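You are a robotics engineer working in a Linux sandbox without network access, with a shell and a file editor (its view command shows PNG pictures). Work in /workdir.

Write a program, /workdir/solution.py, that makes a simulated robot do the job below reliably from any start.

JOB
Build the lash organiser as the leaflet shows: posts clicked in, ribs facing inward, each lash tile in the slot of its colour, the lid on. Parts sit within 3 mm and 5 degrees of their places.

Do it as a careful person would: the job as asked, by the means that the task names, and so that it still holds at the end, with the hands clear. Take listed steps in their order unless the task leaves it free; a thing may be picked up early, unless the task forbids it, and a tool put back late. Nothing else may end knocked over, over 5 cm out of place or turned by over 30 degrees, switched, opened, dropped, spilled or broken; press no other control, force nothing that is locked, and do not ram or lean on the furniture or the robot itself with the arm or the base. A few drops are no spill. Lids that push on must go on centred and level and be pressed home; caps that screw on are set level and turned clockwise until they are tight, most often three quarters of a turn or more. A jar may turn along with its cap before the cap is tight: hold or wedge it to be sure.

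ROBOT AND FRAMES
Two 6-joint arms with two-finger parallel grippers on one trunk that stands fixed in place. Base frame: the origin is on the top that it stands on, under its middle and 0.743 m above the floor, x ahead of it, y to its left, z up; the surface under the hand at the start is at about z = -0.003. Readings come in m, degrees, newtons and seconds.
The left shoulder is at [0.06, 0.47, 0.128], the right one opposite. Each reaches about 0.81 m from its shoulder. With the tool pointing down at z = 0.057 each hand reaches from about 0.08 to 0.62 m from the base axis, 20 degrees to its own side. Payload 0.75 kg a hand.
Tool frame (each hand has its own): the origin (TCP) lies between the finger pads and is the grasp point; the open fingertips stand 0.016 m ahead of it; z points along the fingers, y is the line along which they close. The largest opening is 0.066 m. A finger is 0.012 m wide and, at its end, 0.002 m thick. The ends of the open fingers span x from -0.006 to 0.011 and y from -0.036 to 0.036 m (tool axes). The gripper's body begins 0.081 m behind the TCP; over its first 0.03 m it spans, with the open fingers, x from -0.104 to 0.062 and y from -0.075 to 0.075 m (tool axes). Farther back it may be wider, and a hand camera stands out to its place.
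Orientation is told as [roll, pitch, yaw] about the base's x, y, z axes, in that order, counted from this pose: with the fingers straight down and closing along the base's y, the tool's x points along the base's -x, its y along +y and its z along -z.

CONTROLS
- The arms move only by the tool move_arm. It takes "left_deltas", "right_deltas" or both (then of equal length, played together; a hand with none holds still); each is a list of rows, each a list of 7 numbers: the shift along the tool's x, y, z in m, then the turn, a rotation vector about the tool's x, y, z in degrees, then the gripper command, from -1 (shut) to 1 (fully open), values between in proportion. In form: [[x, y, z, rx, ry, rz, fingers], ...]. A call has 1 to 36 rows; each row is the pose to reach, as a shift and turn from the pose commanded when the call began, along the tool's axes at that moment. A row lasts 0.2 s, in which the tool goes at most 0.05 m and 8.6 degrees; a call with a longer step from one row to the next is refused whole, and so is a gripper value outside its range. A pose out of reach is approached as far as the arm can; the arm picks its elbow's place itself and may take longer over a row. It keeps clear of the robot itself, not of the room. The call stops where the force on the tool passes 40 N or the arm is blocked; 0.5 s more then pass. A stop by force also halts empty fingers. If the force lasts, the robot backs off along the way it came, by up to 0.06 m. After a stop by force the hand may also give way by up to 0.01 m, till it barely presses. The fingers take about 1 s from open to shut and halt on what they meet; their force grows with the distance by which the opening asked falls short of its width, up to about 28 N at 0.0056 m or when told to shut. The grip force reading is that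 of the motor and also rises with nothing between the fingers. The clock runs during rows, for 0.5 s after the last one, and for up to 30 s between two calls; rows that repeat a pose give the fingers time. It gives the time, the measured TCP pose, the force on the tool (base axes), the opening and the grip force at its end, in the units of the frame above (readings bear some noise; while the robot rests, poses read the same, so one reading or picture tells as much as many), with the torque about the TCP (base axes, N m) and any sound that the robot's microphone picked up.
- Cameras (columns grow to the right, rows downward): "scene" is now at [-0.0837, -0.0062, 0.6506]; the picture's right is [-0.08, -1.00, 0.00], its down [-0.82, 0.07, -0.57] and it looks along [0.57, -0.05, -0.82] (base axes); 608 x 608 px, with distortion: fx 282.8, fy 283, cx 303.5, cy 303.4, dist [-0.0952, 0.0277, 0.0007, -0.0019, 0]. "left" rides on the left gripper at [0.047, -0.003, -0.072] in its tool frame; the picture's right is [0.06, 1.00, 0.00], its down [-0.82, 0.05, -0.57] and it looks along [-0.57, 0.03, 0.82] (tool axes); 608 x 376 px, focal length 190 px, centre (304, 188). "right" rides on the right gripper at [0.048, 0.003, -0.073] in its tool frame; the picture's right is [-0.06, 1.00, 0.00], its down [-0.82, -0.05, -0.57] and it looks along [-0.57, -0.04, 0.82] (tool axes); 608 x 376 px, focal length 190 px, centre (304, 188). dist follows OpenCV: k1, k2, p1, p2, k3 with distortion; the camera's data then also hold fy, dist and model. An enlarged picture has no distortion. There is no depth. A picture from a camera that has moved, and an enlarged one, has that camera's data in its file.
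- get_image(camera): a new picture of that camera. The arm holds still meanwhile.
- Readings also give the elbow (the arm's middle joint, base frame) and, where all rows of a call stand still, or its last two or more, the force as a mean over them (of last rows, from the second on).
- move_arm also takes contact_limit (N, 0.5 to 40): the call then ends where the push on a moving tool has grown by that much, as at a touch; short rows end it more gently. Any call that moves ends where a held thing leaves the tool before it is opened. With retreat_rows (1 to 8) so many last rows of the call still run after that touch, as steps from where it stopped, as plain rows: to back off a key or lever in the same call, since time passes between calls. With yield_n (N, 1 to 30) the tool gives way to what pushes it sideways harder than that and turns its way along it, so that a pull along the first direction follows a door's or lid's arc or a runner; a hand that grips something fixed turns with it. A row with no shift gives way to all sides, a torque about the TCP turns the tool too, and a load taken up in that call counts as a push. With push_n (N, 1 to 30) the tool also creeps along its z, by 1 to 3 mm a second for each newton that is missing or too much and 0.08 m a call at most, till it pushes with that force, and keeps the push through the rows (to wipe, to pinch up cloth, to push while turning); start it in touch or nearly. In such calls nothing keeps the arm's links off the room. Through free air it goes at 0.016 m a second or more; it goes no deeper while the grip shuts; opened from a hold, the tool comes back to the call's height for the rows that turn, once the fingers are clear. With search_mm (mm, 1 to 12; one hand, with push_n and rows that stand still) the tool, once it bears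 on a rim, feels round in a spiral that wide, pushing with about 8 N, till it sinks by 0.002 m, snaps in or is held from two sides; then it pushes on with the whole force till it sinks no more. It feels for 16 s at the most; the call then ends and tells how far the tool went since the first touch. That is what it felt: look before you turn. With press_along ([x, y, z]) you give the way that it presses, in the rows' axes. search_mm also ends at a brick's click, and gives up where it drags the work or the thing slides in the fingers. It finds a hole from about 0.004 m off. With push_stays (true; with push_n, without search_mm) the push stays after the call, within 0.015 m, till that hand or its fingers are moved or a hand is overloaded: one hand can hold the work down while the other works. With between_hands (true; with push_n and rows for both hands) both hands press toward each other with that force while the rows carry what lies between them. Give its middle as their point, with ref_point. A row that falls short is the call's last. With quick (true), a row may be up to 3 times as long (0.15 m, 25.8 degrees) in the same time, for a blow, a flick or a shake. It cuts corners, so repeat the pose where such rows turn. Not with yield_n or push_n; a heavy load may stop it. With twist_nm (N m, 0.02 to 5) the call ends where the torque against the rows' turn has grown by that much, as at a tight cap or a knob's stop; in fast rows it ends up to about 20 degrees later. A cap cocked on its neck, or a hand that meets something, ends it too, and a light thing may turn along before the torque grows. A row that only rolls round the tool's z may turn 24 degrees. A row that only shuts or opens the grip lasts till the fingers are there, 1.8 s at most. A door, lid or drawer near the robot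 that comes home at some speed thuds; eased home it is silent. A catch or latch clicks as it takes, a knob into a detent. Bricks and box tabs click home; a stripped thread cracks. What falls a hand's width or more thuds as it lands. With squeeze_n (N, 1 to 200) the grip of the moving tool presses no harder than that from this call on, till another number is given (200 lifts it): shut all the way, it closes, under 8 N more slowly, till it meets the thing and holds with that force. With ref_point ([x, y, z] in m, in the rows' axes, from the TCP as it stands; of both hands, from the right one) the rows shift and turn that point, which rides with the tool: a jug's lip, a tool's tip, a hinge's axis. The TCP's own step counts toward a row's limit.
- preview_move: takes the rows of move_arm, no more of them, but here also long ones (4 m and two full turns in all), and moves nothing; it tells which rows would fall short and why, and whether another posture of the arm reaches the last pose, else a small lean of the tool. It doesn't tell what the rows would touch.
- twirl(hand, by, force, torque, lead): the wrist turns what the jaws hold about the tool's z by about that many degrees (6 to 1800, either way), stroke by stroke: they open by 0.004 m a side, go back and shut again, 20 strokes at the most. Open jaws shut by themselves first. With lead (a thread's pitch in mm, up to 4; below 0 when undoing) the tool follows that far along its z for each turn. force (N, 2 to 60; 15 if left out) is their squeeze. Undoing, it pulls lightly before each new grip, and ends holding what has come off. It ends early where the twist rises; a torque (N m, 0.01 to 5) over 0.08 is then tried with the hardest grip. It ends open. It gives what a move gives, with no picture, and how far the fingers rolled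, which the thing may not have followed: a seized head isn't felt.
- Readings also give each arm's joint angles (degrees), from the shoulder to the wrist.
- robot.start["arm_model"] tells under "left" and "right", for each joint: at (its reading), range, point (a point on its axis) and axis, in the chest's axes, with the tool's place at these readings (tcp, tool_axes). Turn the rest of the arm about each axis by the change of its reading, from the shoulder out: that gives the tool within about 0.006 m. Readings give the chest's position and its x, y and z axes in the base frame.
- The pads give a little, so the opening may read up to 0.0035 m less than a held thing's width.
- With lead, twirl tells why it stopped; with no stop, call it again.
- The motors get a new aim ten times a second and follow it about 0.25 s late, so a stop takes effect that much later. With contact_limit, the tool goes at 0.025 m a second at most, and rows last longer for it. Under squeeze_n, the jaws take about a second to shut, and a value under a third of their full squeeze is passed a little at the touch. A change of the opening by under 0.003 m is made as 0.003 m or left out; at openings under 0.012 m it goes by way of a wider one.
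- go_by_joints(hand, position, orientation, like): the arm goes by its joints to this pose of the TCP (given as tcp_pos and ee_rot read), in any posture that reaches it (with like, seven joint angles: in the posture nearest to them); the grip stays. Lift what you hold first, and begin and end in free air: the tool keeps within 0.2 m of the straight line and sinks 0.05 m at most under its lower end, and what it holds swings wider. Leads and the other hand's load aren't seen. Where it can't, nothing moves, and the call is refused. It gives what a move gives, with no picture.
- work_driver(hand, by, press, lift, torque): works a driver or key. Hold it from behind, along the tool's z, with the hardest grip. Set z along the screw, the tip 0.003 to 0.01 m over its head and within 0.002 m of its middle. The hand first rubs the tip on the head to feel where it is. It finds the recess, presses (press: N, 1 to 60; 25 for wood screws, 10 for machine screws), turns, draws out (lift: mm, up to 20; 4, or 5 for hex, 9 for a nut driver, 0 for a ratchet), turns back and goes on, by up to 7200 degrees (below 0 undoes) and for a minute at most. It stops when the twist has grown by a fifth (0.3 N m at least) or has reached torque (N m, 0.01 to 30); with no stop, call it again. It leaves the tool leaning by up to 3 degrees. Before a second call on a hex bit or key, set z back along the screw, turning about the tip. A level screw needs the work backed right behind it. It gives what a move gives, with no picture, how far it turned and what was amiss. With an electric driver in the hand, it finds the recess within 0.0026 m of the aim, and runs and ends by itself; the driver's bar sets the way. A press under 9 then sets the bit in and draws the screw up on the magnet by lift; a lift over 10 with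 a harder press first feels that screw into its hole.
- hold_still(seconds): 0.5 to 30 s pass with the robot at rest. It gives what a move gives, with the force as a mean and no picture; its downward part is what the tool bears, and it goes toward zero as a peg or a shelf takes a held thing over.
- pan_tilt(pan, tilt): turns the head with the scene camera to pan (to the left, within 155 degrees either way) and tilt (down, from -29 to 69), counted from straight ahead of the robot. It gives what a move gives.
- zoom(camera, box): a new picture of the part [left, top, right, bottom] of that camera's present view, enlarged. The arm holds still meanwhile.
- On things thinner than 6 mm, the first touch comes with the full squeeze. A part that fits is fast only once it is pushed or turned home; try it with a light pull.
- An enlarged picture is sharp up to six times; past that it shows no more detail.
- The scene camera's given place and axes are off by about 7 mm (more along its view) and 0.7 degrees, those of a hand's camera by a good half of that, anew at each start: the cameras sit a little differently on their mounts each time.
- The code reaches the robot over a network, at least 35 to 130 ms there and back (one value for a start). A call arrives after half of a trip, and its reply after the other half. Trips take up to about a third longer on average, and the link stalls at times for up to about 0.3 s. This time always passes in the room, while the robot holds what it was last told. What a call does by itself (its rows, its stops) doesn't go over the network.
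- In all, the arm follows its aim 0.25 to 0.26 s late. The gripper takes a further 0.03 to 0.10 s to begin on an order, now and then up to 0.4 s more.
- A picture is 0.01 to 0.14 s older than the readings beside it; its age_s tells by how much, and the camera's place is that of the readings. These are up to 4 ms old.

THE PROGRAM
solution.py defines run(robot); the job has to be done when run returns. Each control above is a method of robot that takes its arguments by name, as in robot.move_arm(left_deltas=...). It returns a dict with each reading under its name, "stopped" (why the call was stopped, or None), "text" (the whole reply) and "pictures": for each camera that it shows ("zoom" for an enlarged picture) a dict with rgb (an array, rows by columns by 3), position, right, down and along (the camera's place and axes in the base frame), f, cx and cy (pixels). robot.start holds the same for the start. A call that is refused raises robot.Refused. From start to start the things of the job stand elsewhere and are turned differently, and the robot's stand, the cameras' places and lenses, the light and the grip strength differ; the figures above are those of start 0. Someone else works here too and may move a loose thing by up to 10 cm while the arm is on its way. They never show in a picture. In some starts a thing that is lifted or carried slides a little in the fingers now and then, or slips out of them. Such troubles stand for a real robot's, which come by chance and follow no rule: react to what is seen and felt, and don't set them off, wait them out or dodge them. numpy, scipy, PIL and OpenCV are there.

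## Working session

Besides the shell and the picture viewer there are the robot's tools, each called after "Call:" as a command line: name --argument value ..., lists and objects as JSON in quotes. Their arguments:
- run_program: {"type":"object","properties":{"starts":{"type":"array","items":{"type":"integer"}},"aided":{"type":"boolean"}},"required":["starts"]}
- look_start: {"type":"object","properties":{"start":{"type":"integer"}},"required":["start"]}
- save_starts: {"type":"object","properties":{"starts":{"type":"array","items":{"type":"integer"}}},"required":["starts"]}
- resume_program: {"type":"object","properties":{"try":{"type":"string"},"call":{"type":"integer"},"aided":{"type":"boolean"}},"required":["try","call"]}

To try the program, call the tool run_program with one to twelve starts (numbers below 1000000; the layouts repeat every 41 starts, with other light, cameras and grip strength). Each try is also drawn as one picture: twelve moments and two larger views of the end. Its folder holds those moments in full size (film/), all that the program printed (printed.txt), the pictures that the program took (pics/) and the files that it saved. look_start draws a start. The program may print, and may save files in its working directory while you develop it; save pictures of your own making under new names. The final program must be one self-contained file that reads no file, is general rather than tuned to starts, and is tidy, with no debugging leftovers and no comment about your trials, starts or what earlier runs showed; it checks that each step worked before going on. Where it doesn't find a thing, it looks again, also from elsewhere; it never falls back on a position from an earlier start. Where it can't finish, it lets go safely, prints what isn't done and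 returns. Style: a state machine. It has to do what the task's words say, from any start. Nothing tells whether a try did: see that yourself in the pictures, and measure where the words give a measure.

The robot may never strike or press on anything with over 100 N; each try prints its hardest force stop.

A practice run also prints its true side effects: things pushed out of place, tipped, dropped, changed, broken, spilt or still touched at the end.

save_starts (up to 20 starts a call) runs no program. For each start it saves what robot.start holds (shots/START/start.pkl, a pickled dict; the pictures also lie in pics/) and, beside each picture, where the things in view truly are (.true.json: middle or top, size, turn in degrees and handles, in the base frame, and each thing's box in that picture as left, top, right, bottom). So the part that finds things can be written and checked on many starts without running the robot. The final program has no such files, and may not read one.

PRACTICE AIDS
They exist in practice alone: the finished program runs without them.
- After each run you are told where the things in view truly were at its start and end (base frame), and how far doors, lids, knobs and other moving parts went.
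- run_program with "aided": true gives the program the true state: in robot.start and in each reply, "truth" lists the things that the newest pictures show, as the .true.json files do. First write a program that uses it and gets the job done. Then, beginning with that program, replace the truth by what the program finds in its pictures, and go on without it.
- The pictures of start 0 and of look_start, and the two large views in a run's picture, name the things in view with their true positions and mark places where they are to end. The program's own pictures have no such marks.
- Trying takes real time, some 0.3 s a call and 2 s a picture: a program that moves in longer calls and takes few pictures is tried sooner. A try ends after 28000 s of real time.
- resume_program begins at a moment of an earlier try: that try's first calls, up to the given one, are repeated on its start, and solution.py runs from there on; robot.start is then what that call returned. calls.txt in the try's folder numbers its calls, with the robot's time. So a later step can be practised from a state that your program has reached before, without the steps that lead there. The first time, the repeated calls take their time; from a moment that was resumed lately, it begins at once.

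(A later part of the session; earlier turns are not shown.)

```bash
cd /workdir && sed -n 1,330p src/70_job.py
```

```text
# ---------------------------------------------------------------- the state machine

class Job:
    """Each state is a method that does one step, checks it and returns the next state."""

    MOST_SETBACKS = 8
    SPOTS = [(x, y) for y in (0.3, 0.05, -0.2, -0.42) for x in (0.12, 0.39)]

    def __init__(self, robot):
        self.robot, self.bench = robot, Bench(robot)
        self.belief = self.bench.belief
        self.arm = self.part = self.seat = self.grip = self.opening = self.way = self.corner = None
        self.setbacks = self.attempts = self.handovers = self.drags = 0
        self.calibrated = False

    def run(self):
        state = self.begin
        while state is not None and self.setbacks < self.MOST_SETBACKS + 3:
            try:
                state = state()
            except (Setback, self.robot.Refused) as trouble:
                print(f"{state.__name__}: {trouble}")
                self.setbacks += 1
                state = self.recover
        missing = [seat.name for seat in self.bench.seats if seat.part is None]
        print("Not put in: " + ", ".join(missing) if missing else "The organiser is built.")

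    # Places for a hand that has nothing to do.

    @staticmethod
    def stand_aside(arm):
        arm.travel(shift(0.3, 0.58 * arm.side, 0.23) @ turn(z=-np.pi / 2 * arm.side) @ DOWNWARD)

    def watch(self, arm, spot=None, x=0.34):
        """Holds the hand's camera so that it sees the spot, or else the foot, between the open fingers."""
        spot = self.bench.foot.world[:2, 3] if spot is None else spot
        y = arm.side * np.clip(arm.side * spot[1] + 0.31, 0.2, 0.62)
        if arm.held is None:
            arm.asked = arm.WIDEST
        heading = np.clip(np.arctan2(spot[1] - y, spot[0] - x), -118 * DEG, 118 * DEG)
        arm.travel(shift(x, y, 0.18) @ turn(z=heading) @ DOWNWARD @ turn(y=-8 * DEG))

    # Getting to know the bench.

    def begin(self):
        for arm in self.bench.arms.values():
            arm.anchor()
        return self.survey

    def survey(self):
        bench = self.bench
        for arm in bench.arms.values():
            self.stand_aside(arm)
        for name in bench.trays:
            bench.find_tray(name)
        bench.find_foot()
        return self.search if self.calibrated else self.take_stock

    def take_stock(self):
        for name in self.bench.trays:
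            self.bench.take_stock(name)
        self.bench.find_posts()
        return self.calibrate

    def calibrate(self):
        bench = self.bench
        for arm in bench.arms.values():
            target = (bench.foot.world[:3, 3] + bench.trays[arm.name].world[:3, 3]) / 2
            bearing = np.arctan2(*(target - arm.shoulder)[1::-1])
            seen = 0
            for distance, yaw, tilt, opening in ((0.36, 0, 5, 66), (0.42, 90, 20, 24), (0.42, -90, 15, 66)):
                arm.asked = opening * MM
                arm.travel(shift(*arm.shoulder[:2], 0.19) @ turn(z=bearing) @ shift(distance)
                           @ turn(z=yaw * DEG * arm.side) @ DOWNWARD @ turn(y=tilt * DEG))
                tips = apply(arm.tool.world, region_points((span(0.02), span(0.045))))
                views = [bench.view(arm.name), bench.view(arm.name, tips)]
                bench.learn_mount(arm, views)
                seen += bench.confirm(views[:1], starts=500) and bench.confirm(views)
            self.stand_aside(arm)
            if seen < 2:
                raise Setback(f"the {arm.name} camera does not recognise the bench")
        self.calibrated = True
        return self.search

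    def search(self):
        """Looks for each missing part where it was last seen, then all over the table."""
        bench = self.bench
        for part in [part for part in bench.parts if part.parent is None]:
            last_seen = part.T[:2, 3]
            for spot in [last_seen] + sorted(self.SPOTS, key=lambda spot: norm(spot - last_seen)):
                for arm in bench.arms.values():
                    self.watch(arm, spot, x=(0.26, 0.34, 0.4)[self.setbacks % 3])
                if bench.hunt(part, spot):
                    break
            for seat in [seat for seat in bench.seats if seat.part is None]:
                if part.parent is not None and seat.name == part.name != "post" and seat.has(part, bench.foot):
                    self.settle(part, seat)
        return self.choose

    def recover(self):
        """Frees both hands from whatever they touch; a part that is still held stays in the hand."""
        for arm in self.bench.arms.values():
            if arm.held is not None and not self.holds(arm, self.grip):
                arm.held = None
            if arm.held is None and arm.asked == 0:
                arm.grip(arm.opening + 6 * MM)
            if arm.tool.world[2, 3] < 0.15:
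                with contextlib.suppress(Setback):
                    arm.rise(70 * MM)
        self.attempts = self.handovers = 0
        if self.part is not None and self.arm.held is None:
            self.part.lose()
            self.part = None
        if self.part is not None and (self.setbacks % 3 == 0 or self.setbacks >= self.MOST_SETBACKS):
            return self.set_down
        return self.survey if self.setbacks < self.MOST_SETBACKS else self.finish

    def set_down(self):
        """Lays the held part on a free place of the table."""
        bench, arm = self.bench, self.arm
        self.stand_aside(arm.twin)
        T = plan_set_down(bench, arm)
        arm.travel(raised(T, 70 * MM))
        arm.line(T, 4 * MM)
        arm.grip(arm.opening + 12 * MM)
        arm.held = None
        return self.recover

    # Deciding what comes next.

    def choose(self):
        bench = self.bench
        seats = [seat for seat in bench.seats if seat.part is None]
        if not seats:
            return self.finish
        foot = bench.foot.world
        if stretch(bench) > 0.555 + 0.004 * self.drags:
            return self.drag
        if self.part is not None:
            self.watch(self.arm.twin)
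            return self.carry
        name = seats[0].name
        if not bench.loose(name):
            raise Setback(f"no {name} is in sight")
        shoulder = bench.arms[bench.loose(name)[0].kind.hand].shoulder
        self.seat = max((seat for seat in seats if seat.name == name), key=lambda seat: norm((foot @ seat.T)[:3, 3] - shoulder))
        self.part, self.arm, self.grip, self.opening = plan_pick(bench, self.seat, 16 + 5 * self.setbacks)
        return self.pick

    def drag(self):
        """Pulls the foot by a corner towards where both arms reach all its seats."""
        bench, foot = self.bench, self.bench.foot
        self.drags += 1
        arm, corner, stroke = plan_drag(bench)
        socket, post = np.r_[corner, 0] * MM, bench.seats[CORNERS.index(corner)].part
        grip = min(grips(17, [(*corner, 6.5 if post is None else 56)], {0: 0}, 4),
                   key=lambda grip: max(abs(arm.angles(T @ grip.T)[5]) for T in stroke)
                   - 100 * min(bench.clearance(hand_at(stroke[k] @ grip.T, 29 * MM), foot, post) for k in (0, -1)))
        self.stand_aside(arm.twin)
        arm.asked = 29 * MM
        arm.travel(raised(foot.world @ grip.T, 60 * MM))
        arm.line(raised(foot.world @ grip.T, 30 * MM))
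        self.belief.doubt(foot, spread([2, 2, 0], [0, 0, 1]))
        if not bench.confirm([bench.view(arm.name)], foot):
            raise Setback("the foot is not where it was")
        self.close_on(arm, foot, grip)
        for _ in range(6):
            stroke = stroke[1:8]
            arm.pull([T @ grip.T for T in stroke], 9)
            guess = shift(*apply(arm.tool.world, PADS)[:2], foot.T[2, 3]) @ turn(z=yaw_of(stroke[-1])) @ shift(*-socket)
            self.belief.place(foot, guess, bench.table, about(socket, spread([4, 4, 0.2], [0.1, 0.1, 6])))
            if not (self.holds(arm, grip)
                    and bench.confirm([bench.view("scene", apply(foot.world, FOOT.outline))], foot, starts=300)):
                break
            if stretch(bench) < 0.542:
                break
            *holding, stroke = plan_drag(bench, (arm, corner))
            if holding != [arm, corner] or max(arm.strain(T @ grip.T) for T in stroke[:8]) == np.inf:
                break
        arm.grip(29 * MM)
        arm.rise(50 * MM)
        self.stand_aside(arm)
        bench.find_foot()
        return self.choose

    # Taking a part.

    @staticmethod
    def holds(arm, grip):
        return max(grip.width - grip.slack - 3.6 * MM, 1.2 * MM) < arm.opening < grip.width + 1.5 * MM

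    def close_on(self, arm, thing, grip):
        """Lowers the open fingers around the thing and shuts them."""
        T, tolerance = thing.world @ grip.T, np.clip((arm.opening - grip.width) / 7, 0.3 * MM, 0.9 * MM)
        arm.line(backed(T, 22 * MM))
        arm.dip(arm.poise(T, PADS, 6 * MM, tolerance), PADS, leeway=2.5 * MM)
        arm.grip(0)
        if not self.holds(arm, grip):
            raise Setback("the fingers did not get hold")

    def pick(self):
        bench, arm, part = self.bench, self.arm, self.part
        self.watch(arm.twin)
        arm.asked = max(45 * MM, self.opening)
        part.tried.append(part.world @ self.grip.T)
        arm.travel(backed(part.world @ self.grip.T, part.kind.lift - 10 * MM))
        views = [bench.view(arm.name)]
        for doubt, least in ((1, 0.6), (4, 0.45)):
            self.belief.doubt(part, about(part.kind.middle, spread(doubt, doubt)))
            if bench.confirm(views, part, starts=200, least=least):
                break
        else:
            raise Setback(f"the {part.name} is not where it was")
        if part.name == "post" and part.world[2, 2] < 0.7:
            if bench.mistaken(views + [bench.view(arm.name, apply(part.world, POST.outline))], part):
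                self.part = None
                return self.choose
        part.taken_from = [part.world]
        arm.grip(self.opening)
        self.close_on(arm, part, self.grip)
        self.take_up()
        arm.rise(part.kind.lift, way_out(arm.tool.world))
        self.attempts = self.handovers = 0
        return self.carry

    def hand_over(self):
        """Passes the part to the other hand, in the air over the foot."""
        bench, giver, part = self.bench, self.arm, self.part
        taker = giver.twin
        self.handovers += 1
        if self.handovers > 4:
            raise Setback(f"no grip on the {part.name} suits its seat")
        grip, T = plan_handover(bench, giver, part, self.seat, self.present_grip())
        self.stand_aside(taker)
        giver.travel(T @ inverse(part.T))
        taker.asked = 45 * MM
        taker.travel(T @ grip.T @ shift(z=-90 * MM))
        for back in (35 * MM, 0):
            views = self.see_held()
            if back and part.strayed and bench.mistaken(views, part):
                self.watch(taker)
                return self.carry
            taker.grip(grip.width + 12 * MM + back / 2)
            taker.line(part.world @ grip.T @ shift(z=-back))
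        taker.grip(0)
        if not self.holds(taker, grip):
            self.withdraw(taker)
            return self.hand_over
        giver.held, self.arm, self.grip = None, taker, grip
        self.take_up()
        self.withdraw(giver)
        return self.carry

    def withdraw(self, arm):
        arm.grip(max(arm.opening, self.grip.width) + 10 * MM)
        arm.line(arm.tool.world @ shift(z=-90 * MM), 10 * MM)
        self.watch(arm)

    def take_up(self):
        """Notes that the part now lies flat between the pads."""
        arm, part = self.arm, self.part
        miss = untwist(pivoted(-PADS, inverse(arm.tool.world) @ part.world @ self.grip.T))
        held = pivoted(PADS, twist(miss * [1, 0, 1, 0, 1, 0])) @ inverse(self.grip.T)
        self.belief.place(part, held, arm.tool, spread(0, 0))
        arm.held = part
        self.allow_slip(1, 1)

    def present_grip(self):
        return Grip(inverse(self.part.T), self.grip.width, 0)

    def allow_slip(self, mm, degrees):
        pads = adjoint(inverse(self.part.T) @ shift(*PADS))
        self.belief.doubt(self.part, pads @ spread([mm, 0.2, mm], [0.7, degrees, 0.7]) @ pads.T)

    def check_held(self):
        if not self.holds(self.arm, self.grip):
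            raise Setback(f"the {self.part.name} has slipped out")

    def see_held(self, *also):
        """Looks from all three cameras at the held part and, if that is given too, at the foot."""
        bench, arm, part = self.bench, self.arm, self.part
        self.check_held()
        points = np.vstack([apply(T, part.shape.outline) for T in [part.world] + [foot.world @ self.way for foot in also]])
        views = [bench.view(arm.name, points if part.name == "post" else None), bench.view("scene", points),
                 bench.view(arm.twin.name, points)]
        for slip, shove, least in ((4, 0.75, 0.55), (10, 3, 0.33)):
            self.allow_slip(slip, 1.5 * slip)
            self.belief.doubt(bench.foot, spread([shove, shove, 0], [0, 0, shove / 2]))
            if bench.confirm(views, part, *also, starts=300, least=least):
                return views
        raise Setback(f"the {part.name} or the foot is not where it should be")

    # Putting it in.

    def tool_for(self, height, lean=0.0, outward=0.0):
        """The tool's pose that has the part's leading corner that high over its place, the other one higher by lean."""
        corner = self.corner
        T = pivoted(corner, shift(np.sign(corner[0]) * outward) @ turn(y=lean and lean / (2 * corner[0])))
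        return raised(self.bench.foot.world @ self.way, height) @ T @ inverse(self.part.T)

    def depth(self, corner):
        """How far that corner of the part has entered."""
        return self.part.kind.entry + corner[2] - apply(inverse(self.bench.foot.world @ self.way) @ self.part.world, corner)[2]

    def carry(self):
        """Brings the part over its seat, unless it was only taken to be put elsewhere."""
        arm, part = self.arm, self.part
        self.check_held()
        if self.grip.slack or part.name != self.seat.name:
            self.setbacks += 1
            return self.set_down
        self.way = best_way(self.bench, arm, part, self.seat, self.present_grip())[1]
        if self.way is None:
            return self.hand_over
        self.corner = part.kind.corner
        arm.travel(self.tool_for(hover_height(part.kind) + 10 * MM))
        views = self.see_held(self.bench.foot)
        return self.carry if part.strayed and self.bench.mistaken(views, part) else self.enter

    def enter(self):
        """Lowers the part into the mouth of its seat. A long one goes end first, then against that end, then level."""
        arm, part, kind = self.arm, self.part, self.part.kind
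        lean, outward = 7 * MM * (kind.corner[0] > 0), -1.3 * MM if part.name == "lid" else MM
        nearer_end = np.sign(apply(inverse(part.world), arm.shoulder)[0])
        self.corner, trailing = (kind.corner * [end, 1, 1] for end in (nearer_end, -nearer_end))
        self.attempts, arm.clicked = self.attempts + 1, False
        point = apply(part.T, self.corner)
        arm.line(self.tool_for(hover_height(kind) - 2 * MM, lean))
        arm.poise(self.tool_for(kind.entry, lean, -0.9 * outward), point, hover_height(kind) - kind.entry - 8 * MM,
                  0.6 * MM, 1.5 * part.shape.half[0])
```

```bash
cd /workdir && sed -n '331,$p' src/70_job.py
```

```text
        arm.dip((3 * MM if lean else 5 * MM) - self.depth(self.corner), point)
        if lean:
            point = apply(part.T, trailing)
            wrist, depth, _ = arm.steer(self.tool_for(kind.entry - lean, lean, 1.2 * outward), point)
            arm.dip(depth + 4.5 * MM, point, wrist)
            arm.relax()
            self.see_held(self.bench.foot)
        return self.push_down if min(self.depth(self.corner), self.depth(trailing)) > MM else self.back_out

    def push_down(self):
        arm, part, foot = self.arm, self.part, self.bench.foot
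        if part.kind.entry > 20 * MM:
            arm.line(self.tool_for(part.kind.entry - 16 * MM), 4 * MM)
        for force in part.kind.presses:
            if part.name != "post":
                arm.line(self.tool_for(-0.5 * MM), 5 * MM)
            if arm.press(apply(part.T, (0, 0, 0)), force):
                return self.release
            self.see_held(foot)
            if not self.seat.has(part, foot, gap=6 * MM):
                return self.back_out
            if self.seat.has(part, foot, gap=1.5 * MM) and part.name != "post":
                break
        return self.back_out if part.name == "post" and not self.seat.has(part, foot, gap=MM) else self.release

    def back_out(self):
        """Lifts the part clear of the seat for another try."""
        part = self.part
        deepest = max(self.depth(self.corner * [end, 1, 1]) for end in (-1, 1))
        self.arm.rise(deepest + hover_height(part.kind) - part.kind.entry + 5 * MM)
        if self.attempts > 4:
            raise Setback(f"the {part.name} does not go in")
        return self.carry

    def release(self):
        arm, part = self.arm, self.part
        arm.grip(self.grip.width + 6 * MM)
        arm.held = None
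        self.belief.place(part, self.way, self.bench.foot, spread(1.5, 1.5))
        arm.rise(40 * MM)
        return self.inspect

    def inspect(self):
        """Sees that the part has stayed in its seat."""
        bench, part = self.bench, self.part
        self.belief.doubt(bench.foot, spread([1, 1, 0], [0, 0, 0.5]))
        views = bench.views(apply(part.world, 2 * part.shape.outline - part.shape.centre))
        if not (bench.confirm(views, part, least=0.2) and self.seat.has(part, bench.foot) or self.arm.clicked):
            raise Setback(f"the {part.name} has not stayed in its seat")
        self.settle(part, self.seat)
        self.part = None
        return self.choose

    def settle(self, part, seat):
        self.belief.rehang(part, self.bench.foot)
        seat.part, self.setbacks = part, 0

    def finish(self):
        for arm in self.bench.arms.values():
            self.stand_aside(arm)


def run(robot):
    Job(robot).run()
```

```bash
cd /workdir && sed -n 14,100p src/20_vision.py; cat build.py; cat exp/wrap.py; cat exp/st.py; cat sm lg; cat exp/ed.py; cat exp/ht.py
```

```text
class View:
    """An undistorted picture and the frame of the camera that took it."""

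    def __init__(self, picture, camera, grey):
        self.colour = picture["rgb"].astype(np.float32) / np.float32(grey)
        self.f, self.centre = picture["f"], np.array([picture["cx"], picture["cy"]]) - 0.5
        self.size = np.array(self.colour.shape[1::-1])
        self.camera, self.masks, self.blinding = camera, {}, 255 / np.float32(grey)

    def pixels(self, local):
        return self.f * local[..., :2] / np.maximum(local[..., 2:], 1e-4) + self.centre

    def project(self, points):
        return self.pixels(apply(inverse(self.camera.world), points))

    def rays(self, pixels):
        return np.c_[(np.reshape(pixels, (-1, 2)) - self.centre) / self.f, np.ones(np.size(pixels) // 2)]

    def on_level(self, pixels, z):
        """Where the pixels' rays meet the level z."""
        T = self.camera.world
        rays = self.rays(pixels) @ T[:3, :3].T
        return T[:3, 3] + rays * ((z - T[2, 3]) / np.minimum(rays[:, 2], -1e-3))[:, None]

    def inside(self, pixels, margin=0):
        return np.all((pixels >= margin) & (pixels <= self.size - 1 - margin), axis=-1)

    def sample(self, pixels, image=None):
        """Values of the picture at a grid of pixels."""
        return cv2.remap(self.colour if image is None else image, np.float32(pixels), None,
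                         cv2.INTER_LINEAR, borderMode=cv2.BORDER_REPLICATE)

    def likeness(self, colour, material):
        """Like the plain likeness, but glare may be gold too."""
        glare = np.clip(((colour / self.blinding)[..., :2].min(-1) - 0.9) / 0.07, 0, 0.8)
        return np.maximum(likeness(colour, material), glare * (material == GOLD))

    def mask(self, material):
        if material not in self.masks:
            self.masks[material] = likeness(cv2.GaussianBlur(self.colour, (0, 0), 0.7), MATERIALS.index(material))
        return self.masks[material]

    def silhouette(self, bodies):
        """A picture that is 1 where the bodies' coloured solids are."""
        image = np.zeros(self.colour.shape[:2], np.float32)
        for body in bodies:
            for material, corners in zip(body.shape.material, body.shape.corners):
                if material >= GOLD:
                    outline = np.int32(np.clip(self.project(apply(body.world, corners)), -9999, 9999))
                    cv2.fillConvexPoly(image, cv2.convexHull(outline), 1.0)
        return cv2.dilate(image, np.ones((3, 3)))

    def cast(self, pixels, bodies, sees_glass):
        """For each pixel the depth, body, material and face normal that the models predict."""
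        rays = self.rays(pixels)
        depth, normal = np.full(len(rays), 9.0), np.zeros((len(rays), 3))
        owner, material = np.full(len(rays), -1), np.zeros(len(rays), int)
        to_camera = inverse(self.camera.world)
        for number, body in enumerate(bodies):
            T, shape = to_camera @ body.world, body.shape
            bounds = apply(T, shape.bounds)
            outline = self.pixels(bounds)
            low, high = outline.min(1), outline.max(1)
            solids = np.flatnonzero((bounds[..., 2].max(1) > 0) & np.all((high > 0) & (low < self.size), axis=1))
            u, v = pixels[:, :1], pixels[:, 1:]
            ray, solid = np.nonzero((u >= low[solids, 0]) & (u <= high[solids, 0])
                                    & (v >= low[solids, 1]) & (v <= high[solids, 1])
                                    & (sees_glass[:, None] | (shape.material[solids] != GLASS)))
            if not len(ray):
                continue
            solid = solids[solid]
            normals = shape.planes[..., :3] @ T[:3, :3].T
            heights = normals @ T[:3, 3] - shape.planes[..., 3]
            slope = np.einsum("nkj,nj->nk", normals[solid], rays[ray]) + 1e-12
            reach = heights[solid] / slope
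            entries = np.where(slope < 0, reach, -np.inf)
            face, entry = entries.argmax(1), entries.max(1)
            hits = np.flatnonzero((entry > 0.005) & (entry < np.where(slope > 0, reach, np.inf).min(1))
                                  & (entry < depth[ray]))
            hits = hits[np.argsort(-entry[hits])]
            depth[ray[hits]], owner[ray[hits]] = entry[hits], number
            material[ray[hits]] = shape.material[solid[hits]]
            normal[ray[hits]] = normals[solid[hits], face[hits]]
        return depth, owner, material, normal


class Edges:
import sys,glob,pickle
# build.py [final] key=value ... N:key=value (for layout N only)
s=''.join(open(f).read() for f in sorted(glob.glob('/workdir/src/*.py')))
if 'final' not in sys.argv:
    opt={}; per={}
    for a in sys.argv[1:]:
        k,v=a.split('=',1); v=int(v) if v.isdigit() else v
        if ':' in k: per.setdefault(k.split(':')[0],{})[k.split(':')[1]]=v
        else: opt[k]=v
    st=lambda n:pickle.load(open(f'/workdir/shots/{n}/start.pkl','rb'))
    opt['per']=[(list(st(n)['left_tcp_pos'])+list(st(n)['right_tcp_pos']),o) for n,o in per.items()]
    s+=f'\nOPT={opt!r}\n'+open('/workdir/exp/wrap.py').read()
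open('/workdir/solution.py','w').write(s); compile(s,'solution.py','exec'); print(len(s.split('\n')),'lines')


# ================================================================ DEV WRAPPER
import pickle, time, os, sys, traceback, io
np.set_printoptions(precision=2,suppress=True,linewidth=200)
DEV=dict(n=0,log=[],fits=[],t0=time.time(),truth=None,out=None)
def P(*a):
    if DEV['out'] is None: DEV['out']=open('dev.txt','w')
    print(f"[{DEV['n']}]",*a,file=DEV['out'],flush=True)
def md(v): return np.r_[v[:3]/MM,v[3:]/DEG]
class LogRobot:
    def __init__(s,r): s.r=r; s.start=r.start; s.Refused=r.Refused
    def __getattr__(s,n):
        def f(**k):
            try: r=getattr(s.r,n)(**k)
            except s.r.Refused as e: P('REFUSED',n,e); raise
            DEV['n']+=1
            q={a:b for a,b in r.items() if a!='pictures'}; q['pictures']={c:{a:b for a,b in p.items() if a!='rgb'} for c,p in r.get('pictures',{}).items()}
            DEV['log'].append((n,k,q))
            if r.get('stopped'): P('STOPPED',r['stopped'])
            for l in r['text'].split('\n'):
                if any(w in l for w in ('sound','click','thud','heard','microph')): P('SOUND',l)
            return r
        return f
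def overlay(fit,k):
    e=fit.edges[k]; im=np.clip(e.view.colour*160,0,255).astype(np.uint8)[...,::-1].copy()
    o=sum(len(x.pixels) for x in fit.edges[:k])
    for b in set(e.owner):
        B=e.bodies[b]; m=np.flatnonzero(e.owner==b)
        for p,ok in zip(e.view.project(apply(B.world,B.shape.points[e.index[m]])),fit.borne_out[o+m]):
            cv2.circle(im,tuple(np.rint(np.clip(p,-999,9999)*8).astype(int)),6,(0,255,0) if ok else (255,0,255),-1,cv2.LINE_AA,3)
    return im
def savefit(fit,tag):
    ims=[overlay(fit,k) for k in range(len(fit.edges))]; H=max(i.shape[0] for i in ims)
    small=[i for i in ims if i.shape[0]<400]
    if len(small)==2 and len(ims)==3: ims=[cv2.resize(np.vstack(small),(492,608),interpolation=cv2.INTER_AREA)]+[i for i in ims if i.shape[0]>400]
    cv2.imwrite(f"fit_{DEV['n']:04d}_{tag}.jpg",np.hstack([np.pad(i,((0,H-i.shape[0]),(0,0),(0,0))) for i in ims]),[1,85])
    cnt={}
    for e in fit.edges:
        for b in e.owner: cnt[e.bodies[b]]=cnt.get(e.bodies[b],0)+1
    job=DEV.get('job'); key=[b for b in cnt if b is job.part or b is job.bench.foot or (cnt[b]>40 and fit.support(b)<0.45)]
    P('  fit',tag,'sup %.2f sur %.1f n %d'%(fit.support(),fit.surprise,len(fit.noise)),' '.join('%s%s:%.2f/%d'%('*'*(b is job.part),b.name,fit.support(b),cnt[b]) for b in key))
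_acc,_undo=Fit.accept,Fit.undo
Fit.accept=lambda s:(savefit(s,'ok'),_acc(s))[1]
Fit.undo=lambda s:(savefit(s,'no'),_undo(s))[1]
def spy(cls,name,after):
    f=getattr(cls,name)
    def g(s,*a,**k):
        n=DEV['n']; r=f(s,*a,**k); after(s,a,r,DEV['n']-n); return r
    g.__name__=name; setattr(cls,name,g)
def held_miss():
    j=DEV['job']
    if j.part is None or j.part.parent is None or j.bench.foot.parent is None: return ''
    if j.arm.held: return md(j.seat.miss(j.part,j.bench.foot))
    return (apply(j.arm.tool.world,PADS)-apply(j.part.world@j.grip.T,PADS))/MM if j.grip is not None else ''
spy(Arm,'poise',lambda s,a,r,n:P('  poise calls',n,'above %.1f'%(r/MM),held_miss()))
spy(Arm,'dip',lambda s,a,r,n:P('  dip',held_miss(),'F',s.force))
spy(Arm,'press',lambda s,a,r,n:P('  press',r,'calls',n,held_miss(),'F',[x[2][s.name+'_force'] for x in DEV['log'][-n-1:] if 'time' in x[2]]))
spy(Arm,'grip',lambda s,a,r,n:a[0]==0 and P('  grip %.1f'%(s.opening/MM),held_miss()))
spy(Job,'see_held',lambda s,a,r,n:P('  seen',held_miss(),'inhand',md(untwist(shift(*-PADS)@s.part.T@s.grip.T@shift(*PADS))),'open %.1f'%(s.arm.opening/MM)))
def named():
    d={k:v for k,v in globals().items() if isinstance(v,Shape)}; d.update(TILES); d.update({'F%d'%k:v for k,v in FINGERS.items()}); d.update({'K'+k:v for k,v in KINDS.items()})
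    d.update({'C'+c.__name__:c for c in (Grip,Frame,Part,Seat,Arm,Bench,Belief,Job,View)}); d['robot']=DEV['robot']; return d
def dump(job,f):
    ids={id(v):k for k,v in named().items()}
    class Pk(pickle.Pickler):
        def persistent_id(s,o):
            if isinstance(o,np.ndarray) and o.dtype==np.uint8: return 'rgb%d'%o.shape[0]
            return ids.get(id(o))
    with open(f,'wb') as h: Pk(h).dump(job)
def load(f):
    d=named()
    class Up(pickle.Unpickler):
        def persistent_load(s,k): return np.zeros((int(k[3:]),608,3),np.uint8) if k.startswith('rgb') else d[k]
    return Up(open(f,'rb')).load()
def gs(g): return f"pads {apply(g.T,PADS)/MM} tilt {np.arctan2(g.T[2,0],-g.T[2,2])/DEG:.0f}"+(' ASKEW' if g.slack else '')
class Halt(BaseException): pass
def dev_step(s,state):
    b=s.bench; done=sum(x.part is not None for x in b.seats)
    extra=''
    if state.__name__=='choose':
        dump(s,f"state_{DEV['n']:04d}.pkl"); extra=f"done {done} foot {b.foot.world[:3,3]/MM} {yaw_of(b.foot.world)/DEG:.1f} t={time.time()-DEV['t0']:.0f} cpu={time.process_time():.0f}"
        if done>=OPT.get('until',99): P('choose',extra); raise Halt
    if state.__name__=='pick': extra=f"{s.part.name} at {s.part.world[:3,3]/MM} axis {s.part.world[:3,2]} {s.arm.name} {gs(s.grip)} open {s.opening/MM:.0f} q {np.round(s.arm.angles(s.part.world@s.grip.T)/DEG)}"
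    if state.__name__=='carry' and s.handovers: extra='after handover '+gs(s.grip)
    P(state.__name__,extra)
    if state.__name__==OPT.get('halt'): raise Halt
    if DEV['n']>OPT.get('calls',3000): raise Halt
    try: return state(s)
    except Exception as e: P('SETBACK',repr(e)); raise
for _n in 'begin survey take_stock calibrate search recover set_down choose drag pick hand_over carry enter push_down back_out release inspect review finish'.split():
    if hasattr(Job,_n): setattr(Job,_n,(lambda f:functools.wraps(f)(lambda s:dev_step(s,f)))(getattr(Job,_n)))
spy(Job,'settle',lambda s,a,r,n:P('  settled',a[0].name,md(a[1].miss(a[0],s.bench.foot))))
spy(Bench,'mistaken',lambda s,a,r,n:r and P('  FLIPPED'))
def truly(part):
    key={'post':'corner post','side panel':'ribbed side panel','lid':'organiser lid'}.get(part.name,part.name.replace(' tile',' lash tile'))
    T=[t for x in DEV['log'][-6:] for t in (x[2].get('truth') or []) if isinstance(t,dict) and t.get('name')==key]
    return {str((t['centre'],t['yaw'],t['tilt'])) for t in T}
spy(Bench,'hunt',lambda s,a,r,n:P('  HUNT',a[0].name,r,np.round(a[1],2),apply(a[0].world,a[0].shape.centre)/MM,'up',a[0].world[2,:3],truly(a[0])))
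_views=Bench.views
def views_dump(s,points):
    v=_views(s,points); f=sys._getframe(1)
    if f.f_code.co_name=='hunt' and DEV.setdefault('dumps',0)<14: DEV['dumps']+=1; dump((DEV['job'],f.f_locals['part'],f.f_locals['spot'],v),f"hunt_{DEV['n']:04d}.pkl")
    return v
Bench.views=views_dump
def let_fall(arm):
    P('  INJECT drop',arm.held.name,apply(arm.held.world,arm.held.shape.centre)/MM); arm.grip(arm.opening+8*MM); arm.grip(1e-9); arm.asked=0
def due(arm,kind):
    j=DEV['job']; k=sum(x.part is not None for x in j.bench.seats); d=DEV.setdefault('drops',dict((int(e.split('@')[0]),e.split('@')[1]) for e in OPT.get('drop','').split(',') if e))
    if arm.held is not None and d.get(k,' ')[0]==kind: return float(d.pop(k)[1:])
_rise,_follow=Arm.rise,Arm.follow
def rise(s,height,way=UP):
    h=sys._getframe(1).f_code.co_name=='pick' and due(s,'L')
    if h: _rise(s,h*MM,way); let_fall(s); height=max(height-h*MM,MM)
    return _rise(s,height,way)
def follow(s,path):
    f=sys._getframe(1).f_code.co_name=='sweep' and due(s,'C')
    if f: _follow(s,path[:max(int(f/100*len(path)),1)]); let_fall(s); return False
    return _follow(s,path)
Arm.rise,Arm.follow=rise,follow
def run(robot):
    r=DEV['robot']=LogRobot(robot); pickle.dump(robot.start,open('start.pkl','wb'))
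    OPT.update(min(OPT.get('per',[])+[(None,{})],key=lambda p:0.012 if p[0] is None else norm(np.array(robot.start['left_tcp_pos']+robot.start['right_tcp_pos'])-p[0]))[1])
    if OPT.get('ndrop'):
        g=np.random.default_rng(int(robot.start['pictures']['scene']['rgb'].sum())); OPT['drop']=','.join(f"{k}@"+(f"L{g.integers(20,50)}" if g.random()<0.3 else f"C{g.integers(10,101)}") for k in g.choice(np.arange(OPT.get('dropfrom',0),18),OPT['ndrop'],replace=False)); P(OPT['drop'])
    if OPT.get('real'):
        g=np.random.default_rng(int(robot.start['pictures']['scene']['rgb'].sum())); OPT['drop']=','.join(f"{k}@L{g.integers(45,135)}" for k in [4,5,g.integers(6,8),*g.choice(np.arange(8,17),3,replace=False,p=np.r_[3,np.ones(8)]/11)]); P(OPT['drop'])
    try:
        if OPT.get('state') and robot.start['time']>1:
            job=DEV['job']=load(OPT['state']); job.begin=job.choose; job.run()
        else:
            job=DEV['job']=Job(r)
            if OPT.get('first'): b=job.bench; k=OPT['first']; b.seats.insert(0,b.seats.pop(k)); b.seats[0].T[2,3]+=0.0; job.drags=99
            job.run()
    except Halt: pass
    except Exception: P(traceback.format_exc()); print(traceback.format_exc()[-600:])
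    pickle.dump(DEV['log'],open('log.pkl','wb'))
    b=DEV['job'].bench; print('seated',sum(x.part is not None for x in b.seats),'calls',DEV['n'],'real %.0f'%(time.time()-DEV['t0']))
# helper: job=state(run,n)
exec(open('/workdir/exp/dev.py').read()); OPT={}
exec(open('/workdir/exp/wrap.py').read())
DEV['out']=sys.stdout
def state(run,n):
    class R: Refused=KeyError; start=pickle.load(open(f'/workdir/runs/{run}/start.pkl','rb'))
    DEV['robot']=R; DEV['job']=load(f'/workdir/runs/{run}/state_{n:04d}.pkl'); [hasattr(p,'tried') or setattr(p,'tried',[]) for p in DEV['job'].bench.parts]; return DEV['job']
#!/bin/bash
# sm RUNPREFIX: one line of events per run
for d in /workdir/runs/$1_*; do echo -n "$(basename $d): "; grep -E 'SETBACK|STOPPED|back_out|Traceback|REFUSED|hand_over|drag|finish|set_down|INJECT|HUNT|FLIPPED' $d/dev.txt | sed -E "s/SETBACK Setback//; s/STOPPED stopped in row [0-9]+ //; s/; the commanded.*//; s/hand_over/H/; s/back_out/B/; s/drag/D/; s/ *INJECT drop ([a-z ]+) \[.*/DROP \1/; s/ *HUNT [a-z ]+ True.*/found/; s/ *HUNT [a-z ]+ False.*/-/; s/ *FLIPPED/FLIP/; s/\] /]/; s/ +$//" | grep -v 'stopped on its way' | tr '\n' ' '; echo; done
#!/bin/bash
# lg run from to [pattern to drop]
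awk -v a=${2:-0} -v b=${3:-99999} '{n=substr($1,2)+0; if(n>=a&&n<=b)print}' /workdir/runs/$1/dev.txt | grep -Ev "${4:-^$}" | sed -E 's/ +/ /g; s/([0-9]\.[0-9])[0-9]+/\1/g; s/\[ /[/g' | cut -c1-${W:-170}
def sub(f,*pairs):
    f='/workdir/'+f; s=open(f).read()
    for a,b in zip(pairs[::2],pairs[1::2]):
        assert a in s,(f,a); s=s.replace(a,b)
    open(f,'w').write(s)
def cut(f,a,b,new):
    f='/workdir/'+f; s=open(f).read(); i=s.index(a); j=s.index(b,i) if b else len(s); open(f,'w').write(s[:i]+new+s[j:])
# ht.py RUN:N ... : reruns the hunt on dumped views
exec(open('/workdir/exp/hv.py').read())
import re
ims=[]; savefit=lambda *a:None; P=lambda *a:None; dump=lambda *a:None
for a in sys.argv[1:]:
    run,n=a.split(':'); job,part,spot,views=hunt_state(run,int(n)); b=job.bench
    part.tried=[]; part.kind=kind_of(part.name)
    txt=open(f'/workdir/runs/{run}/dev.txt').read()
    if not hasattr(part,'taken_from'):
        k=max(int(x) for x in re.findall(r'\[(\d+)\] choose',txt) if int(x)<int(n)); j0=state(run,k); DEV['job']=job
        part.taken_from=[j0.bench.parts[b.parts.index(part)].world]
    b.views=lambda p:views; t=time.time(); r=b.hunt(part,spot)
    tr=[l for l in txt.split('\n') if 'HUNT' in l and int(l[1:l.index(']')])>=int(n)][0].split('{')[-1]
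    f=Fit(views,b.bodies(),[part],Belief([(part,spread(.1,.1))]),2) if r else None
    print(a,part.name,r,'%.0fs'%(time.time()-t),r and '%.2f'%f.support(),np.round(apply(part.world,part.shape.centre)/MM),'tilt %.0f'%(np.arccos(part.world[2,2])/DEG),tr[:75],flush=True)
    if r: ims+=[cv2.resize(o,None,fx=.6,fy=.6,interpolation=cv2.INTER_AREA) for o in (overlay(f,k) for k in range(3))]
if ims: sheet(ims,3)
```

```bash
cd /workdir && ls runs/021_start125 | head -30; ls runs/021_start125 | wc -l; ls runs/021_start125/pics | tail -20; tail -30 runs/021_start125/dev.txt; tail -20 runs/021_start134/dev.txt
```

```text
calls.txt
dev.txt
film
film.png
fit_0006_ok.jpg
fit_0007_ok.jpg
fit_0009_ok.jpg
fit_0010_ok.jpg
fit_0011_ok.jpg
fit_0015_ok.jpg
fit_0018_ok.jpg
fit_0021_ok.jpg
fit_0025_ok.jpg
fit_0028_ok.jpg
fit_0031_ok.jpg
fit_0035_no.jpg
fit_0038_ok.jpg
fit_0039_ok.jpg
fit_0041_ok.jpg
fit_0045_ok.jpg
fit_0053_ok.jpg
fit_0056_ok.jpg
fit_0062_ok.jpg
fit_0066_ok.jpg
fit_0074_ok.jpg
fit_0080_ok.jpg
fit_0084_ok.jpg
fit_0096_ok.jpg
fit_0113_ok.jpg
fit_0115_ok.jpg
187
990_zoom.json
990_zoom.png
991_zoom.json
991_zoom.png
992_zoom.json
992_zoom.png
993_zoom.json
993_zoom.png
994_zoom.json
994_zoom.png
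995_zoom.json
995_zoom.png
996_zoom.json
996_zoom.png
997_zoom.json
997_zoom.png
998_zoom.json
998_zoom.png
999_zoom.json
999_zoom.png
[888]   fit ok sup 0.88 sur 0.6 n 781 
[889]   fit ok sup 0.91 sur 0.6 n 598 
[901] SETBACK Setback('the foot is not in sight')
[901] recover 
[901] survey 
[902]   fit ok sup 0.89 sur 0.6 n 781 
[903]   fit ok sup 0.91 sur 0.6 n 599 
[915] SETBACK Setback('the foot is not in sight')
[915] recover 
[915] survey 
[916]   fit ok sup 0.89 sur 0.6 n 779 
[917]   fit ok sup 0.91 sur 0.5 n 601 
[929] SETBACK Setback('the foot is not in sight')
[929] recover 
[929] survey 
[930]   fit ok sup 0.88 sur 0.6 n 779 
[931]   fit ok sup 0.91 sur 0.5 n 600 
[943] SETBACK Setback('the foot is not in sight')
[943] recover 
[943] survey 
[944]   fit ok sup 0.88 sur 0.6 n 780 
[945]   fit ok sup 0.91 sur 0.5 n 598 
[957] SETBACK Setback('the foot is not in sight')
[957] recover 
[957] survey 
[958]   fit ok sup 0.89 sur 0.6 n 776 
[959]   fit ok sup 0.91 sur 0.5 n 598 
[971] SETBACK Setback('the foot is not in sight')
[971] recover 
[971] finish 
[906]   fit ok sup 0.87 sur 0.6 n 663 
[907]   fit ok sup 0.92 sur 0.4 n 485 
[919] SETBACK Setback('the foot is not in sight')
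[919] recover 
[919] survey 
[920]   fit ok sup 0.87 sur 0.6 n 666 
[921]   fit ok sup 0.92 sur 0.4 n 484 
[933] SETBACK Setback('the foot is not in sight')
[933] recover 
[933] survey 
[934]   fit ok sup 0.87 sur 0.6 n 664 
[935]   fit ok sup 0.92 sur 0.4 n 484 
[947] SETBACK Setback('the foot is not in sight')
[947] recover 
[947] survey 
[948]   fit ok sup 0.87 sur 0.6 n 664 
[949]   fit ok sup 0.92 sur 0.3 n 485 
[961] SETBACK Setback('the foot is not in sight')
[961] recover 
[961] finish 
```

```bash
cd /workdir && ./lg 021_start125 800 900 'fit' | head -30; cat exp/replay.py; cat exp/hv.py; cat exp/dev.py; ls runs/021_start125/state_* | tail -2; ls runs/021_start134/state_* | tail -2;  ./lg 021_start134 780 850 'fit' | head -30; sed -n 958,972p runs/021_start125/calls.txt | cut -c1-150
```

```text
[800] dip [0.5 0.8 43.0 0.2 -4.1 -0.1] F [-1. 3.6 1.7]
[802] dip [-0.8 -0.3 34.5 0.0 -3.2 -0.0] F [-0.7 2.2 2.2]
[806] seen [0.7 -0.3 33.9 0. -3.4 -0.2] inhand [-0.9 0.0 -0.2 -0.2 -0.3 0.1] open 3.8
[806] push_down 
[812] press False calls 4 [1.0 0.1 1.5 0.2 -0.5 -0.3] F [[-0.2, -2.6, 3.9], [-1.5, 3.4, 1.7], [-0.6, 2.4, 5.5], [1.7, -4.1, 9.7], [0.0, -3.0, 0.7]]
[815] seen [-0.2 0.2 1.3 0.2 -0.3 -0.2] inhand [0.4 0.1 -0.2 -0.2 -0.1 -0.0] open 3.8
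[815] release 
[817] inspect 
[820] settled purple tile [-0.0 0.1 -0.1 0.1 -0.0 -0.1]
[820] choose done 14 foot [245.3 -34.5 8.7] -154.5 t=2061 cpu=99
[820] pick blue tile at [377.0 262.6 -1.2] axis [0. -0.0 1. ] left pads [0. 0. 50.] tilt -10 open 13 q [-37. 8. 114. 8. 51. -44.]
[825] poise calls 1 above 7.0 [0.9 -0.0 6.9]
[826] dip [0.6 0.2 1.7] F [-1. -0.5 3.6]
[828] grip 3.8 [0.5 0.2 1.7]
[829] carry 
[833] seen [-1.8 -1.2 64.0 0.1 -0.1 -0.3] inhand [1.1 0.0 1.3 -0.2 0.3 0.2] open 3.8
[833] enter 
[837] poise calls 3 above 4.4 [1.7 0.4 50.5 0.1 -4.9 0.0]
[839] dip [1.9 0.7 42.2 0.4 -4.3 0.0] F [-0.5 4.4 1.1]
[841] dip [-0.9 0.1 35.4 0.3 -3.2 -0.2] F [-1. 3.8 2. ]
[845] seen [1.2 0.0 36.1 0.3 -3.2 -0.2] inhand [-0.7 0.0 1.7 -0.1 0.2 0.1] open 3.8
[845] push_down 
[850] press False calls 3 [1.2 0.4 0.0 0.2 -0.5 -0.0] F [[-0.6, -0.4, 4.0], [1.9, -8.5, 3.9], [2.4, -7.4, 10.2], [0.5, -5.2, -0.1]]
[853] seen [-0.3 0.1 0.0 0.2 -0.1 0.0] inhand [1.0 0.2 1.6 -0.2 0.7 -0.0] open 3.8
[853] release 
[855] inspect 
[858] settled blue tile [-0.2 0.1 -0.1 0.1 -0.0 0.1]
[858] choose done 15 foot [245.3 -34.5 8.7] -154.5 t=2158 cpu=103
[858] pick teal tile at [373.4 358.1 -1.2] axis [0. 0. 1.] left pads [0. 0. 50.] tilt -10 open 17 q [-22. -1. 125. 5. 47. -27.]
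[863] poise calls 1 above 6.6 [1.9 -0.4 6.7]
# replay(run, hook): reruns runs/RUN/solution.py against its log; hook(G) may patch the program's globals
import glob,json,pickle,sys,os,cv2,numpy as np
def replay(run,hook,src=None):
    d='/workdir/runs/'+run; G={'__name__':'__main__'}; exec(compile(open(src or d+'/solution.py').read(),'sol','exec'),G)
    os.makedirs('/tmp/r'+run,exist_ok=True); os.chdir('/tmp/r'+run)
    log=pickle.load(open(d+'/log.pkl','rb')); fs=sorted([f for f in glob.glob(d+'/pics/*.png') if '/000_' not in f],key=lambda f:int(os.path.basename(f).split('_')[0]))
    class R:
        Refused=KeyError; start=pickle.load(open(d+'/start.pkl','rb'))
        def __getattr__(s,n):
            def f(**k):
                if not log or log[0][0]!=n: print('replay ends',n,G['DEV']['n']); raise G['Halt']
                r=log.pop(0)[2]
                for p in r['pictures'].values(): p['rgb']=cv2.imread(fs.pop(0))[...,::-1].copy()
                return r
            return f
    G['dump']=lambda *a:None; G['savefit']=lambda *a:None
    hook(G); G['run'](R()); return G
# hv.py RUN:N ... : views and clue maps of hunts
exec(open('/workdir/exp/st.py').read())
def hunt_state(run,n):
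    class R: Refused=KeyError; start=pickle.load(open(f'/workdir/runs/{run}/start.pkl','rb'))
    DEV['robot']=R; job,part,spot,views=load(f'/workdir/runs/{run}/hunt_{n:04d}.pkl'); DEV['job']=job
    for v in views: v.masks={}
    return job,part,spot,views
if sys.argv[0].endswith('hv.py'):
    ims=[]
    for a in sys.argv[1:]:
        run,n=a.split(':'); job,part,spot,views=hunt_state(run,int(n))
        for v in views:
            im=np.clip(v.colour*160,0,255).astype(np.uint8)[...,::-1].copy()
            if os.environ.get('M'):
                cs,_=cv2.findContours(np.uint8(v.mask(os.environ['M'] if len(os.environ['M'])>1 else part.material)>0.5),cv2.RETR_LIST,cv2.CHAIN_APPROX_NONE); cv2.drawContours(im,cs,-1,(0,255,0),1)
            ims.append(cv2.resize(im,(500,int(500*im.shape[0]/608)) if im.shape[0]<400 else (400,400),interpolation=cv2.INTER_AREA))
    sheet(ims,3)
import glob,json,pickle,sys,time,os
for _f in sorted(glob.glob('/workdir/src/*.py')): exec(compile(open(_f).read(),_f,'exec'))
np.set_printoptions(precision=2,suppress=True,linewidth=200)
def loadpic(f):
    p=json.load(open(f[:-4]+'.json')); p={k:(np.array(v) if isinstance(v,list) else v) for k,v in p.items()}
    p['rgb']=cv2.imread(f)[...,::-1].copy(); return p
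def campose(p):
    u,_,vt=np.linalg.svd(np.c_[p['right'],p['down'],p['along']]); return pose(u@vt,p['position'])
def greyof(rgb):
    a=rgb.reshape(-1,3)[::7].astype(float); mx,mn=a.max(1),a.min(1)
    k=(mx-mn<0.35*mx)&(mx>95)&(mx<250)
    g=np.median(a[k],0) if k.sum()>50 else np.array([170.,160,150])
    return g.mean()*(g/g.mean())**0.7
def draw(fit,k=0,sc=1):
    e=fit.edges[k]; im=np.clip(e.view.colour*170,0,255).astype(np.uint8)[...,::-1].copy()
    im=cv2.resize(im,None,fx=sc,fy=sc,interpolation=cv2.INTER_CUBIC)
    o=sum(len(x.pixels) for x in fit.edges[:k]); ok=(fit.agreement[o:]>0.05)&(abs(fit.miss[o:])<1.5)
    for i,(b,j) in enumerate(zip(e.owner,e.index)):
        B=e.bodies[b]; p=(e.view.project(apply(B.world,B.shape.points[j]))+0.5)*sc-0.5
        cv2.circle(im,tuple(np.rint(np.clip(p,-999,9999)*8).astype(int)),7,(0,255,0) if ok[i] else (255,0,255),-1,cv2.LINE_AA,3)
    return im
def sheet(ims,cols,name='a'):
    W=max(i.shape[1] for i in ims); rows=[]
    for r in range(0,len(ims),cols):
        row=np.zeros((max(i.shape[0] for i in ims[r:r+cols]),W*cols,3),np.uint8)
        for k,i in enumerate(ims[r:r+cols]): row[:i.shape[0],k*W:k*W+i.shape[1]]=i
        rows.append(row)
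    cv2.imwrite(f'/workdir/v/{name}.jpg',np.vstack(rows),[1,90])
def runlog(d):
    """list of (call,args,reply,picture or None,last reading)"""
    log=pickle.load(open(d+'/log.pkl','rb')); fs=[f for f in sorted(glob.glob(d+'/pics/*.png')) if '/000_' not in f]; out=[]; last=None
    for n,k,r in log:
        if 'time' in r: last=r
        out.append((n,k,r,fs.pop(0) if r['pictures'] else None,last))
    return out
def dimstep(fits,build,D,names,sig=1.5):
    """Gauss-Newton step on dimensions D[names]; build(D) -> {body name: solids}"""
    V=lambda D:{k:np.vstack([np.array(c,float) for _,c in s])*MM for k,s in build(D).items()}
    V0=V(D); dV=[]
    for n in names:
        V1=V({**D,n:D[n]+0.01}); dV.append({k:(V1[k]-V0[k])/0.01 for k in V0})
    H=np.eye(len(names))/sig**2; g=np.zeros(len(names))
    for fit in fits:
        K=[]
        for e in fit.edges:
            k=np.zeros((len(e.owner),len(names)))
            for b in set(e.owner):
                B=e.bodies[b]; m=e.owner==b
                if B.name not in V0: continue
                push=np.c_[e.across,-np.sum(e.across*e.local[:,:2],1)/e.local[:,2]]*e.view.f/e.local[:,2:]
                push=(push@e.view.camera.world[:3,:3].T@B.world[:3,:3])[m]
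                en=B.shape.ends[B.shape.edge[e.index[m]]]; t=B.shape.share[e.index[m]][:,None]
                for j,d in enumerate(dV): k[m,j]=np.sum(push*(d[B.name][en[:,0]]*(1-t)+d[B.name][en[:,1]]*t),1)
            K.append(k)
        K=np.vstack(K); w=fit.agreement/1.5**2; J=fit.slopes
        A=(K.T*w)@J; H+=(K.T*w)@K-A@fit.posterior@A.T; g+=(K.T*w)@fit.miss
    C=np.linalg.inv(H); s=C@g
    for n,x in zip(names,s): D[n]=round(D[n]+x,3)
    print(' '.join(f'{n}={D[n]:.2f}({np.sqrt(C[i,i]):.2f})' for i,n in enumerate(names)))
def tcp(r,h): return pose(Rotation.from_euler('xyz',r[h+'_ee_rot'],degrees=True).as_matrix(),r[h+'_tcp_pos'])@DOWNWARD
Rot=Rotation
def truth(s): return json.load(open(f'/workdir/shots/{s}/pics/000_scene.true.json'))['things']
runs/021_start125/state_0820.pkl
runs/021_start125/state_0858.pkl
runs/021_start134/state_0799.pkl
runs/021_start134/state_0846.pkl
[782] press False calls 4 [-0.2 -0.6 2.5 0.1 0.2 -0.2] F [[0.0, -5.2, 5.2], [2.7, -8.9, 7.2], [-1.8, 5.5, 1.6], [-0.6, 3.1, 5.7], [3.9, -10.8, 0.1]]
[785] seen [0.1 -0.3 2.4 0.2 0.1 -0.3] inhand [1.0 0.1 1.4 -0.4 0.2 -0.1 ] open 3.9
[791] press False calls 5 [-0.2 -0.0 0.1 -0.0 0.2 -0.0] F [[4.5, -15.4, -0.9], [-2.5, 4.1, 4.8], [2.3, -5.2, 11.9], [-1.2, 3.1, 13.6], [-0.4, -0.4, 16.3], [-0.4, -1.6, 0.
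[794] seen [-0.2 0.0 0.1 -0.0 0.2 -0.1 ] inhand [1.2 0.0 1.4 -0.3 0.3 -0.1 ] open 3.9
[794] release 
[796] inspect 
[799] settled pink tile [0.1 -0.0 0.0 0.1 -0.0 -0.1]
[799] choose done 13 foot [248.9 -48.2 6.3] -146.0 t=1943 cpu=97
[799] pick purple tile at [367.4 353.8 -3.6] axis [0. -0. 1.] left pads [0. 0. 50.] tilt -10 open 17 q [-23. -1. 126. 6. 46. -32.]
[804] poise calls 1 above 7.2 [2.2 -0.9 7.2]
[805] dip [1. -0.5 1.1 ] F [-2.2 1.3 3.5]
[807] grip 3.9 [-0.1 -0.2 0.3]
[808] carry 
[812] seen [-1.2 -3.0 61.2 0.2 0.4 -0.3] inhand [0.5 0.0 4.9 -0.3 -0.1 0.1 ] open 3.9
[812] enter 
[825] poise calls 12 above 6.0 [2.3 -0.5 51.8 -0.3 -4.6 0.0]
[826] dip [1.5 0.2 43.9 0.1 -3.8 0.0] F [-2.1 7.8 -0.8]
[828] dip [-1.1 1.1 36.2 0.3 -2.7 -0.2] F [-2.4 8.2 1.6]
[832] seen [-1.5 0.4 36.8 0.2 -2.3 -0.1] inhand [0.8 0.0 4.8 -0.2 0.2 0.0] open 3.9
[832] push_down 
[838] press False calls 4 [-1.0 -0.1 0.3 0.2 0.1 -0.2] F [[0.3, -0.3, 3.5], [2.0, -4.2, 4.5], [-1.1, -0.9, 4.1], [1.7, -1.0, 7.0], [4.8, -14.0, 3.1]]
[841] seen [-0.8 -0.3 0.2 0.2 0.1 -0.1] inhand [0.8 0.0 5.2 -0.2 0.1 -0.0] open 3.9
[841] release 
[843] inspect 
[846] settled purple tile [-0.5 -0.1 -0.0 0.1 -0.0 -0.2]
[846] choose done 14 foot [248.9 -48.3 6.4] -146.0 t=2041 cpu=101
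[846] pick blue tile at [378.1 210.4 -3.3] axis [0. -0.0 1. ] left pads [0. 0. 50.] tilt -20 open 13 q [-33. 27. 86. -12. 83. 146.]
958 1527.3 s zoom
959 1527.6 s zoom
960 1527.8 s zoom
961 1528.0 s zoom
962 1528.6 s zoom
963 1529.2 s zoom
964 1529.8 s zoom
965 1530.0 s zoom
966 1530.6 s zoom
967 1531.5 s zoom
968 1532.2 s zoom
969 1532.4 s zoom
970 1533.0 s zoom
971 1533.5 s zoom
```

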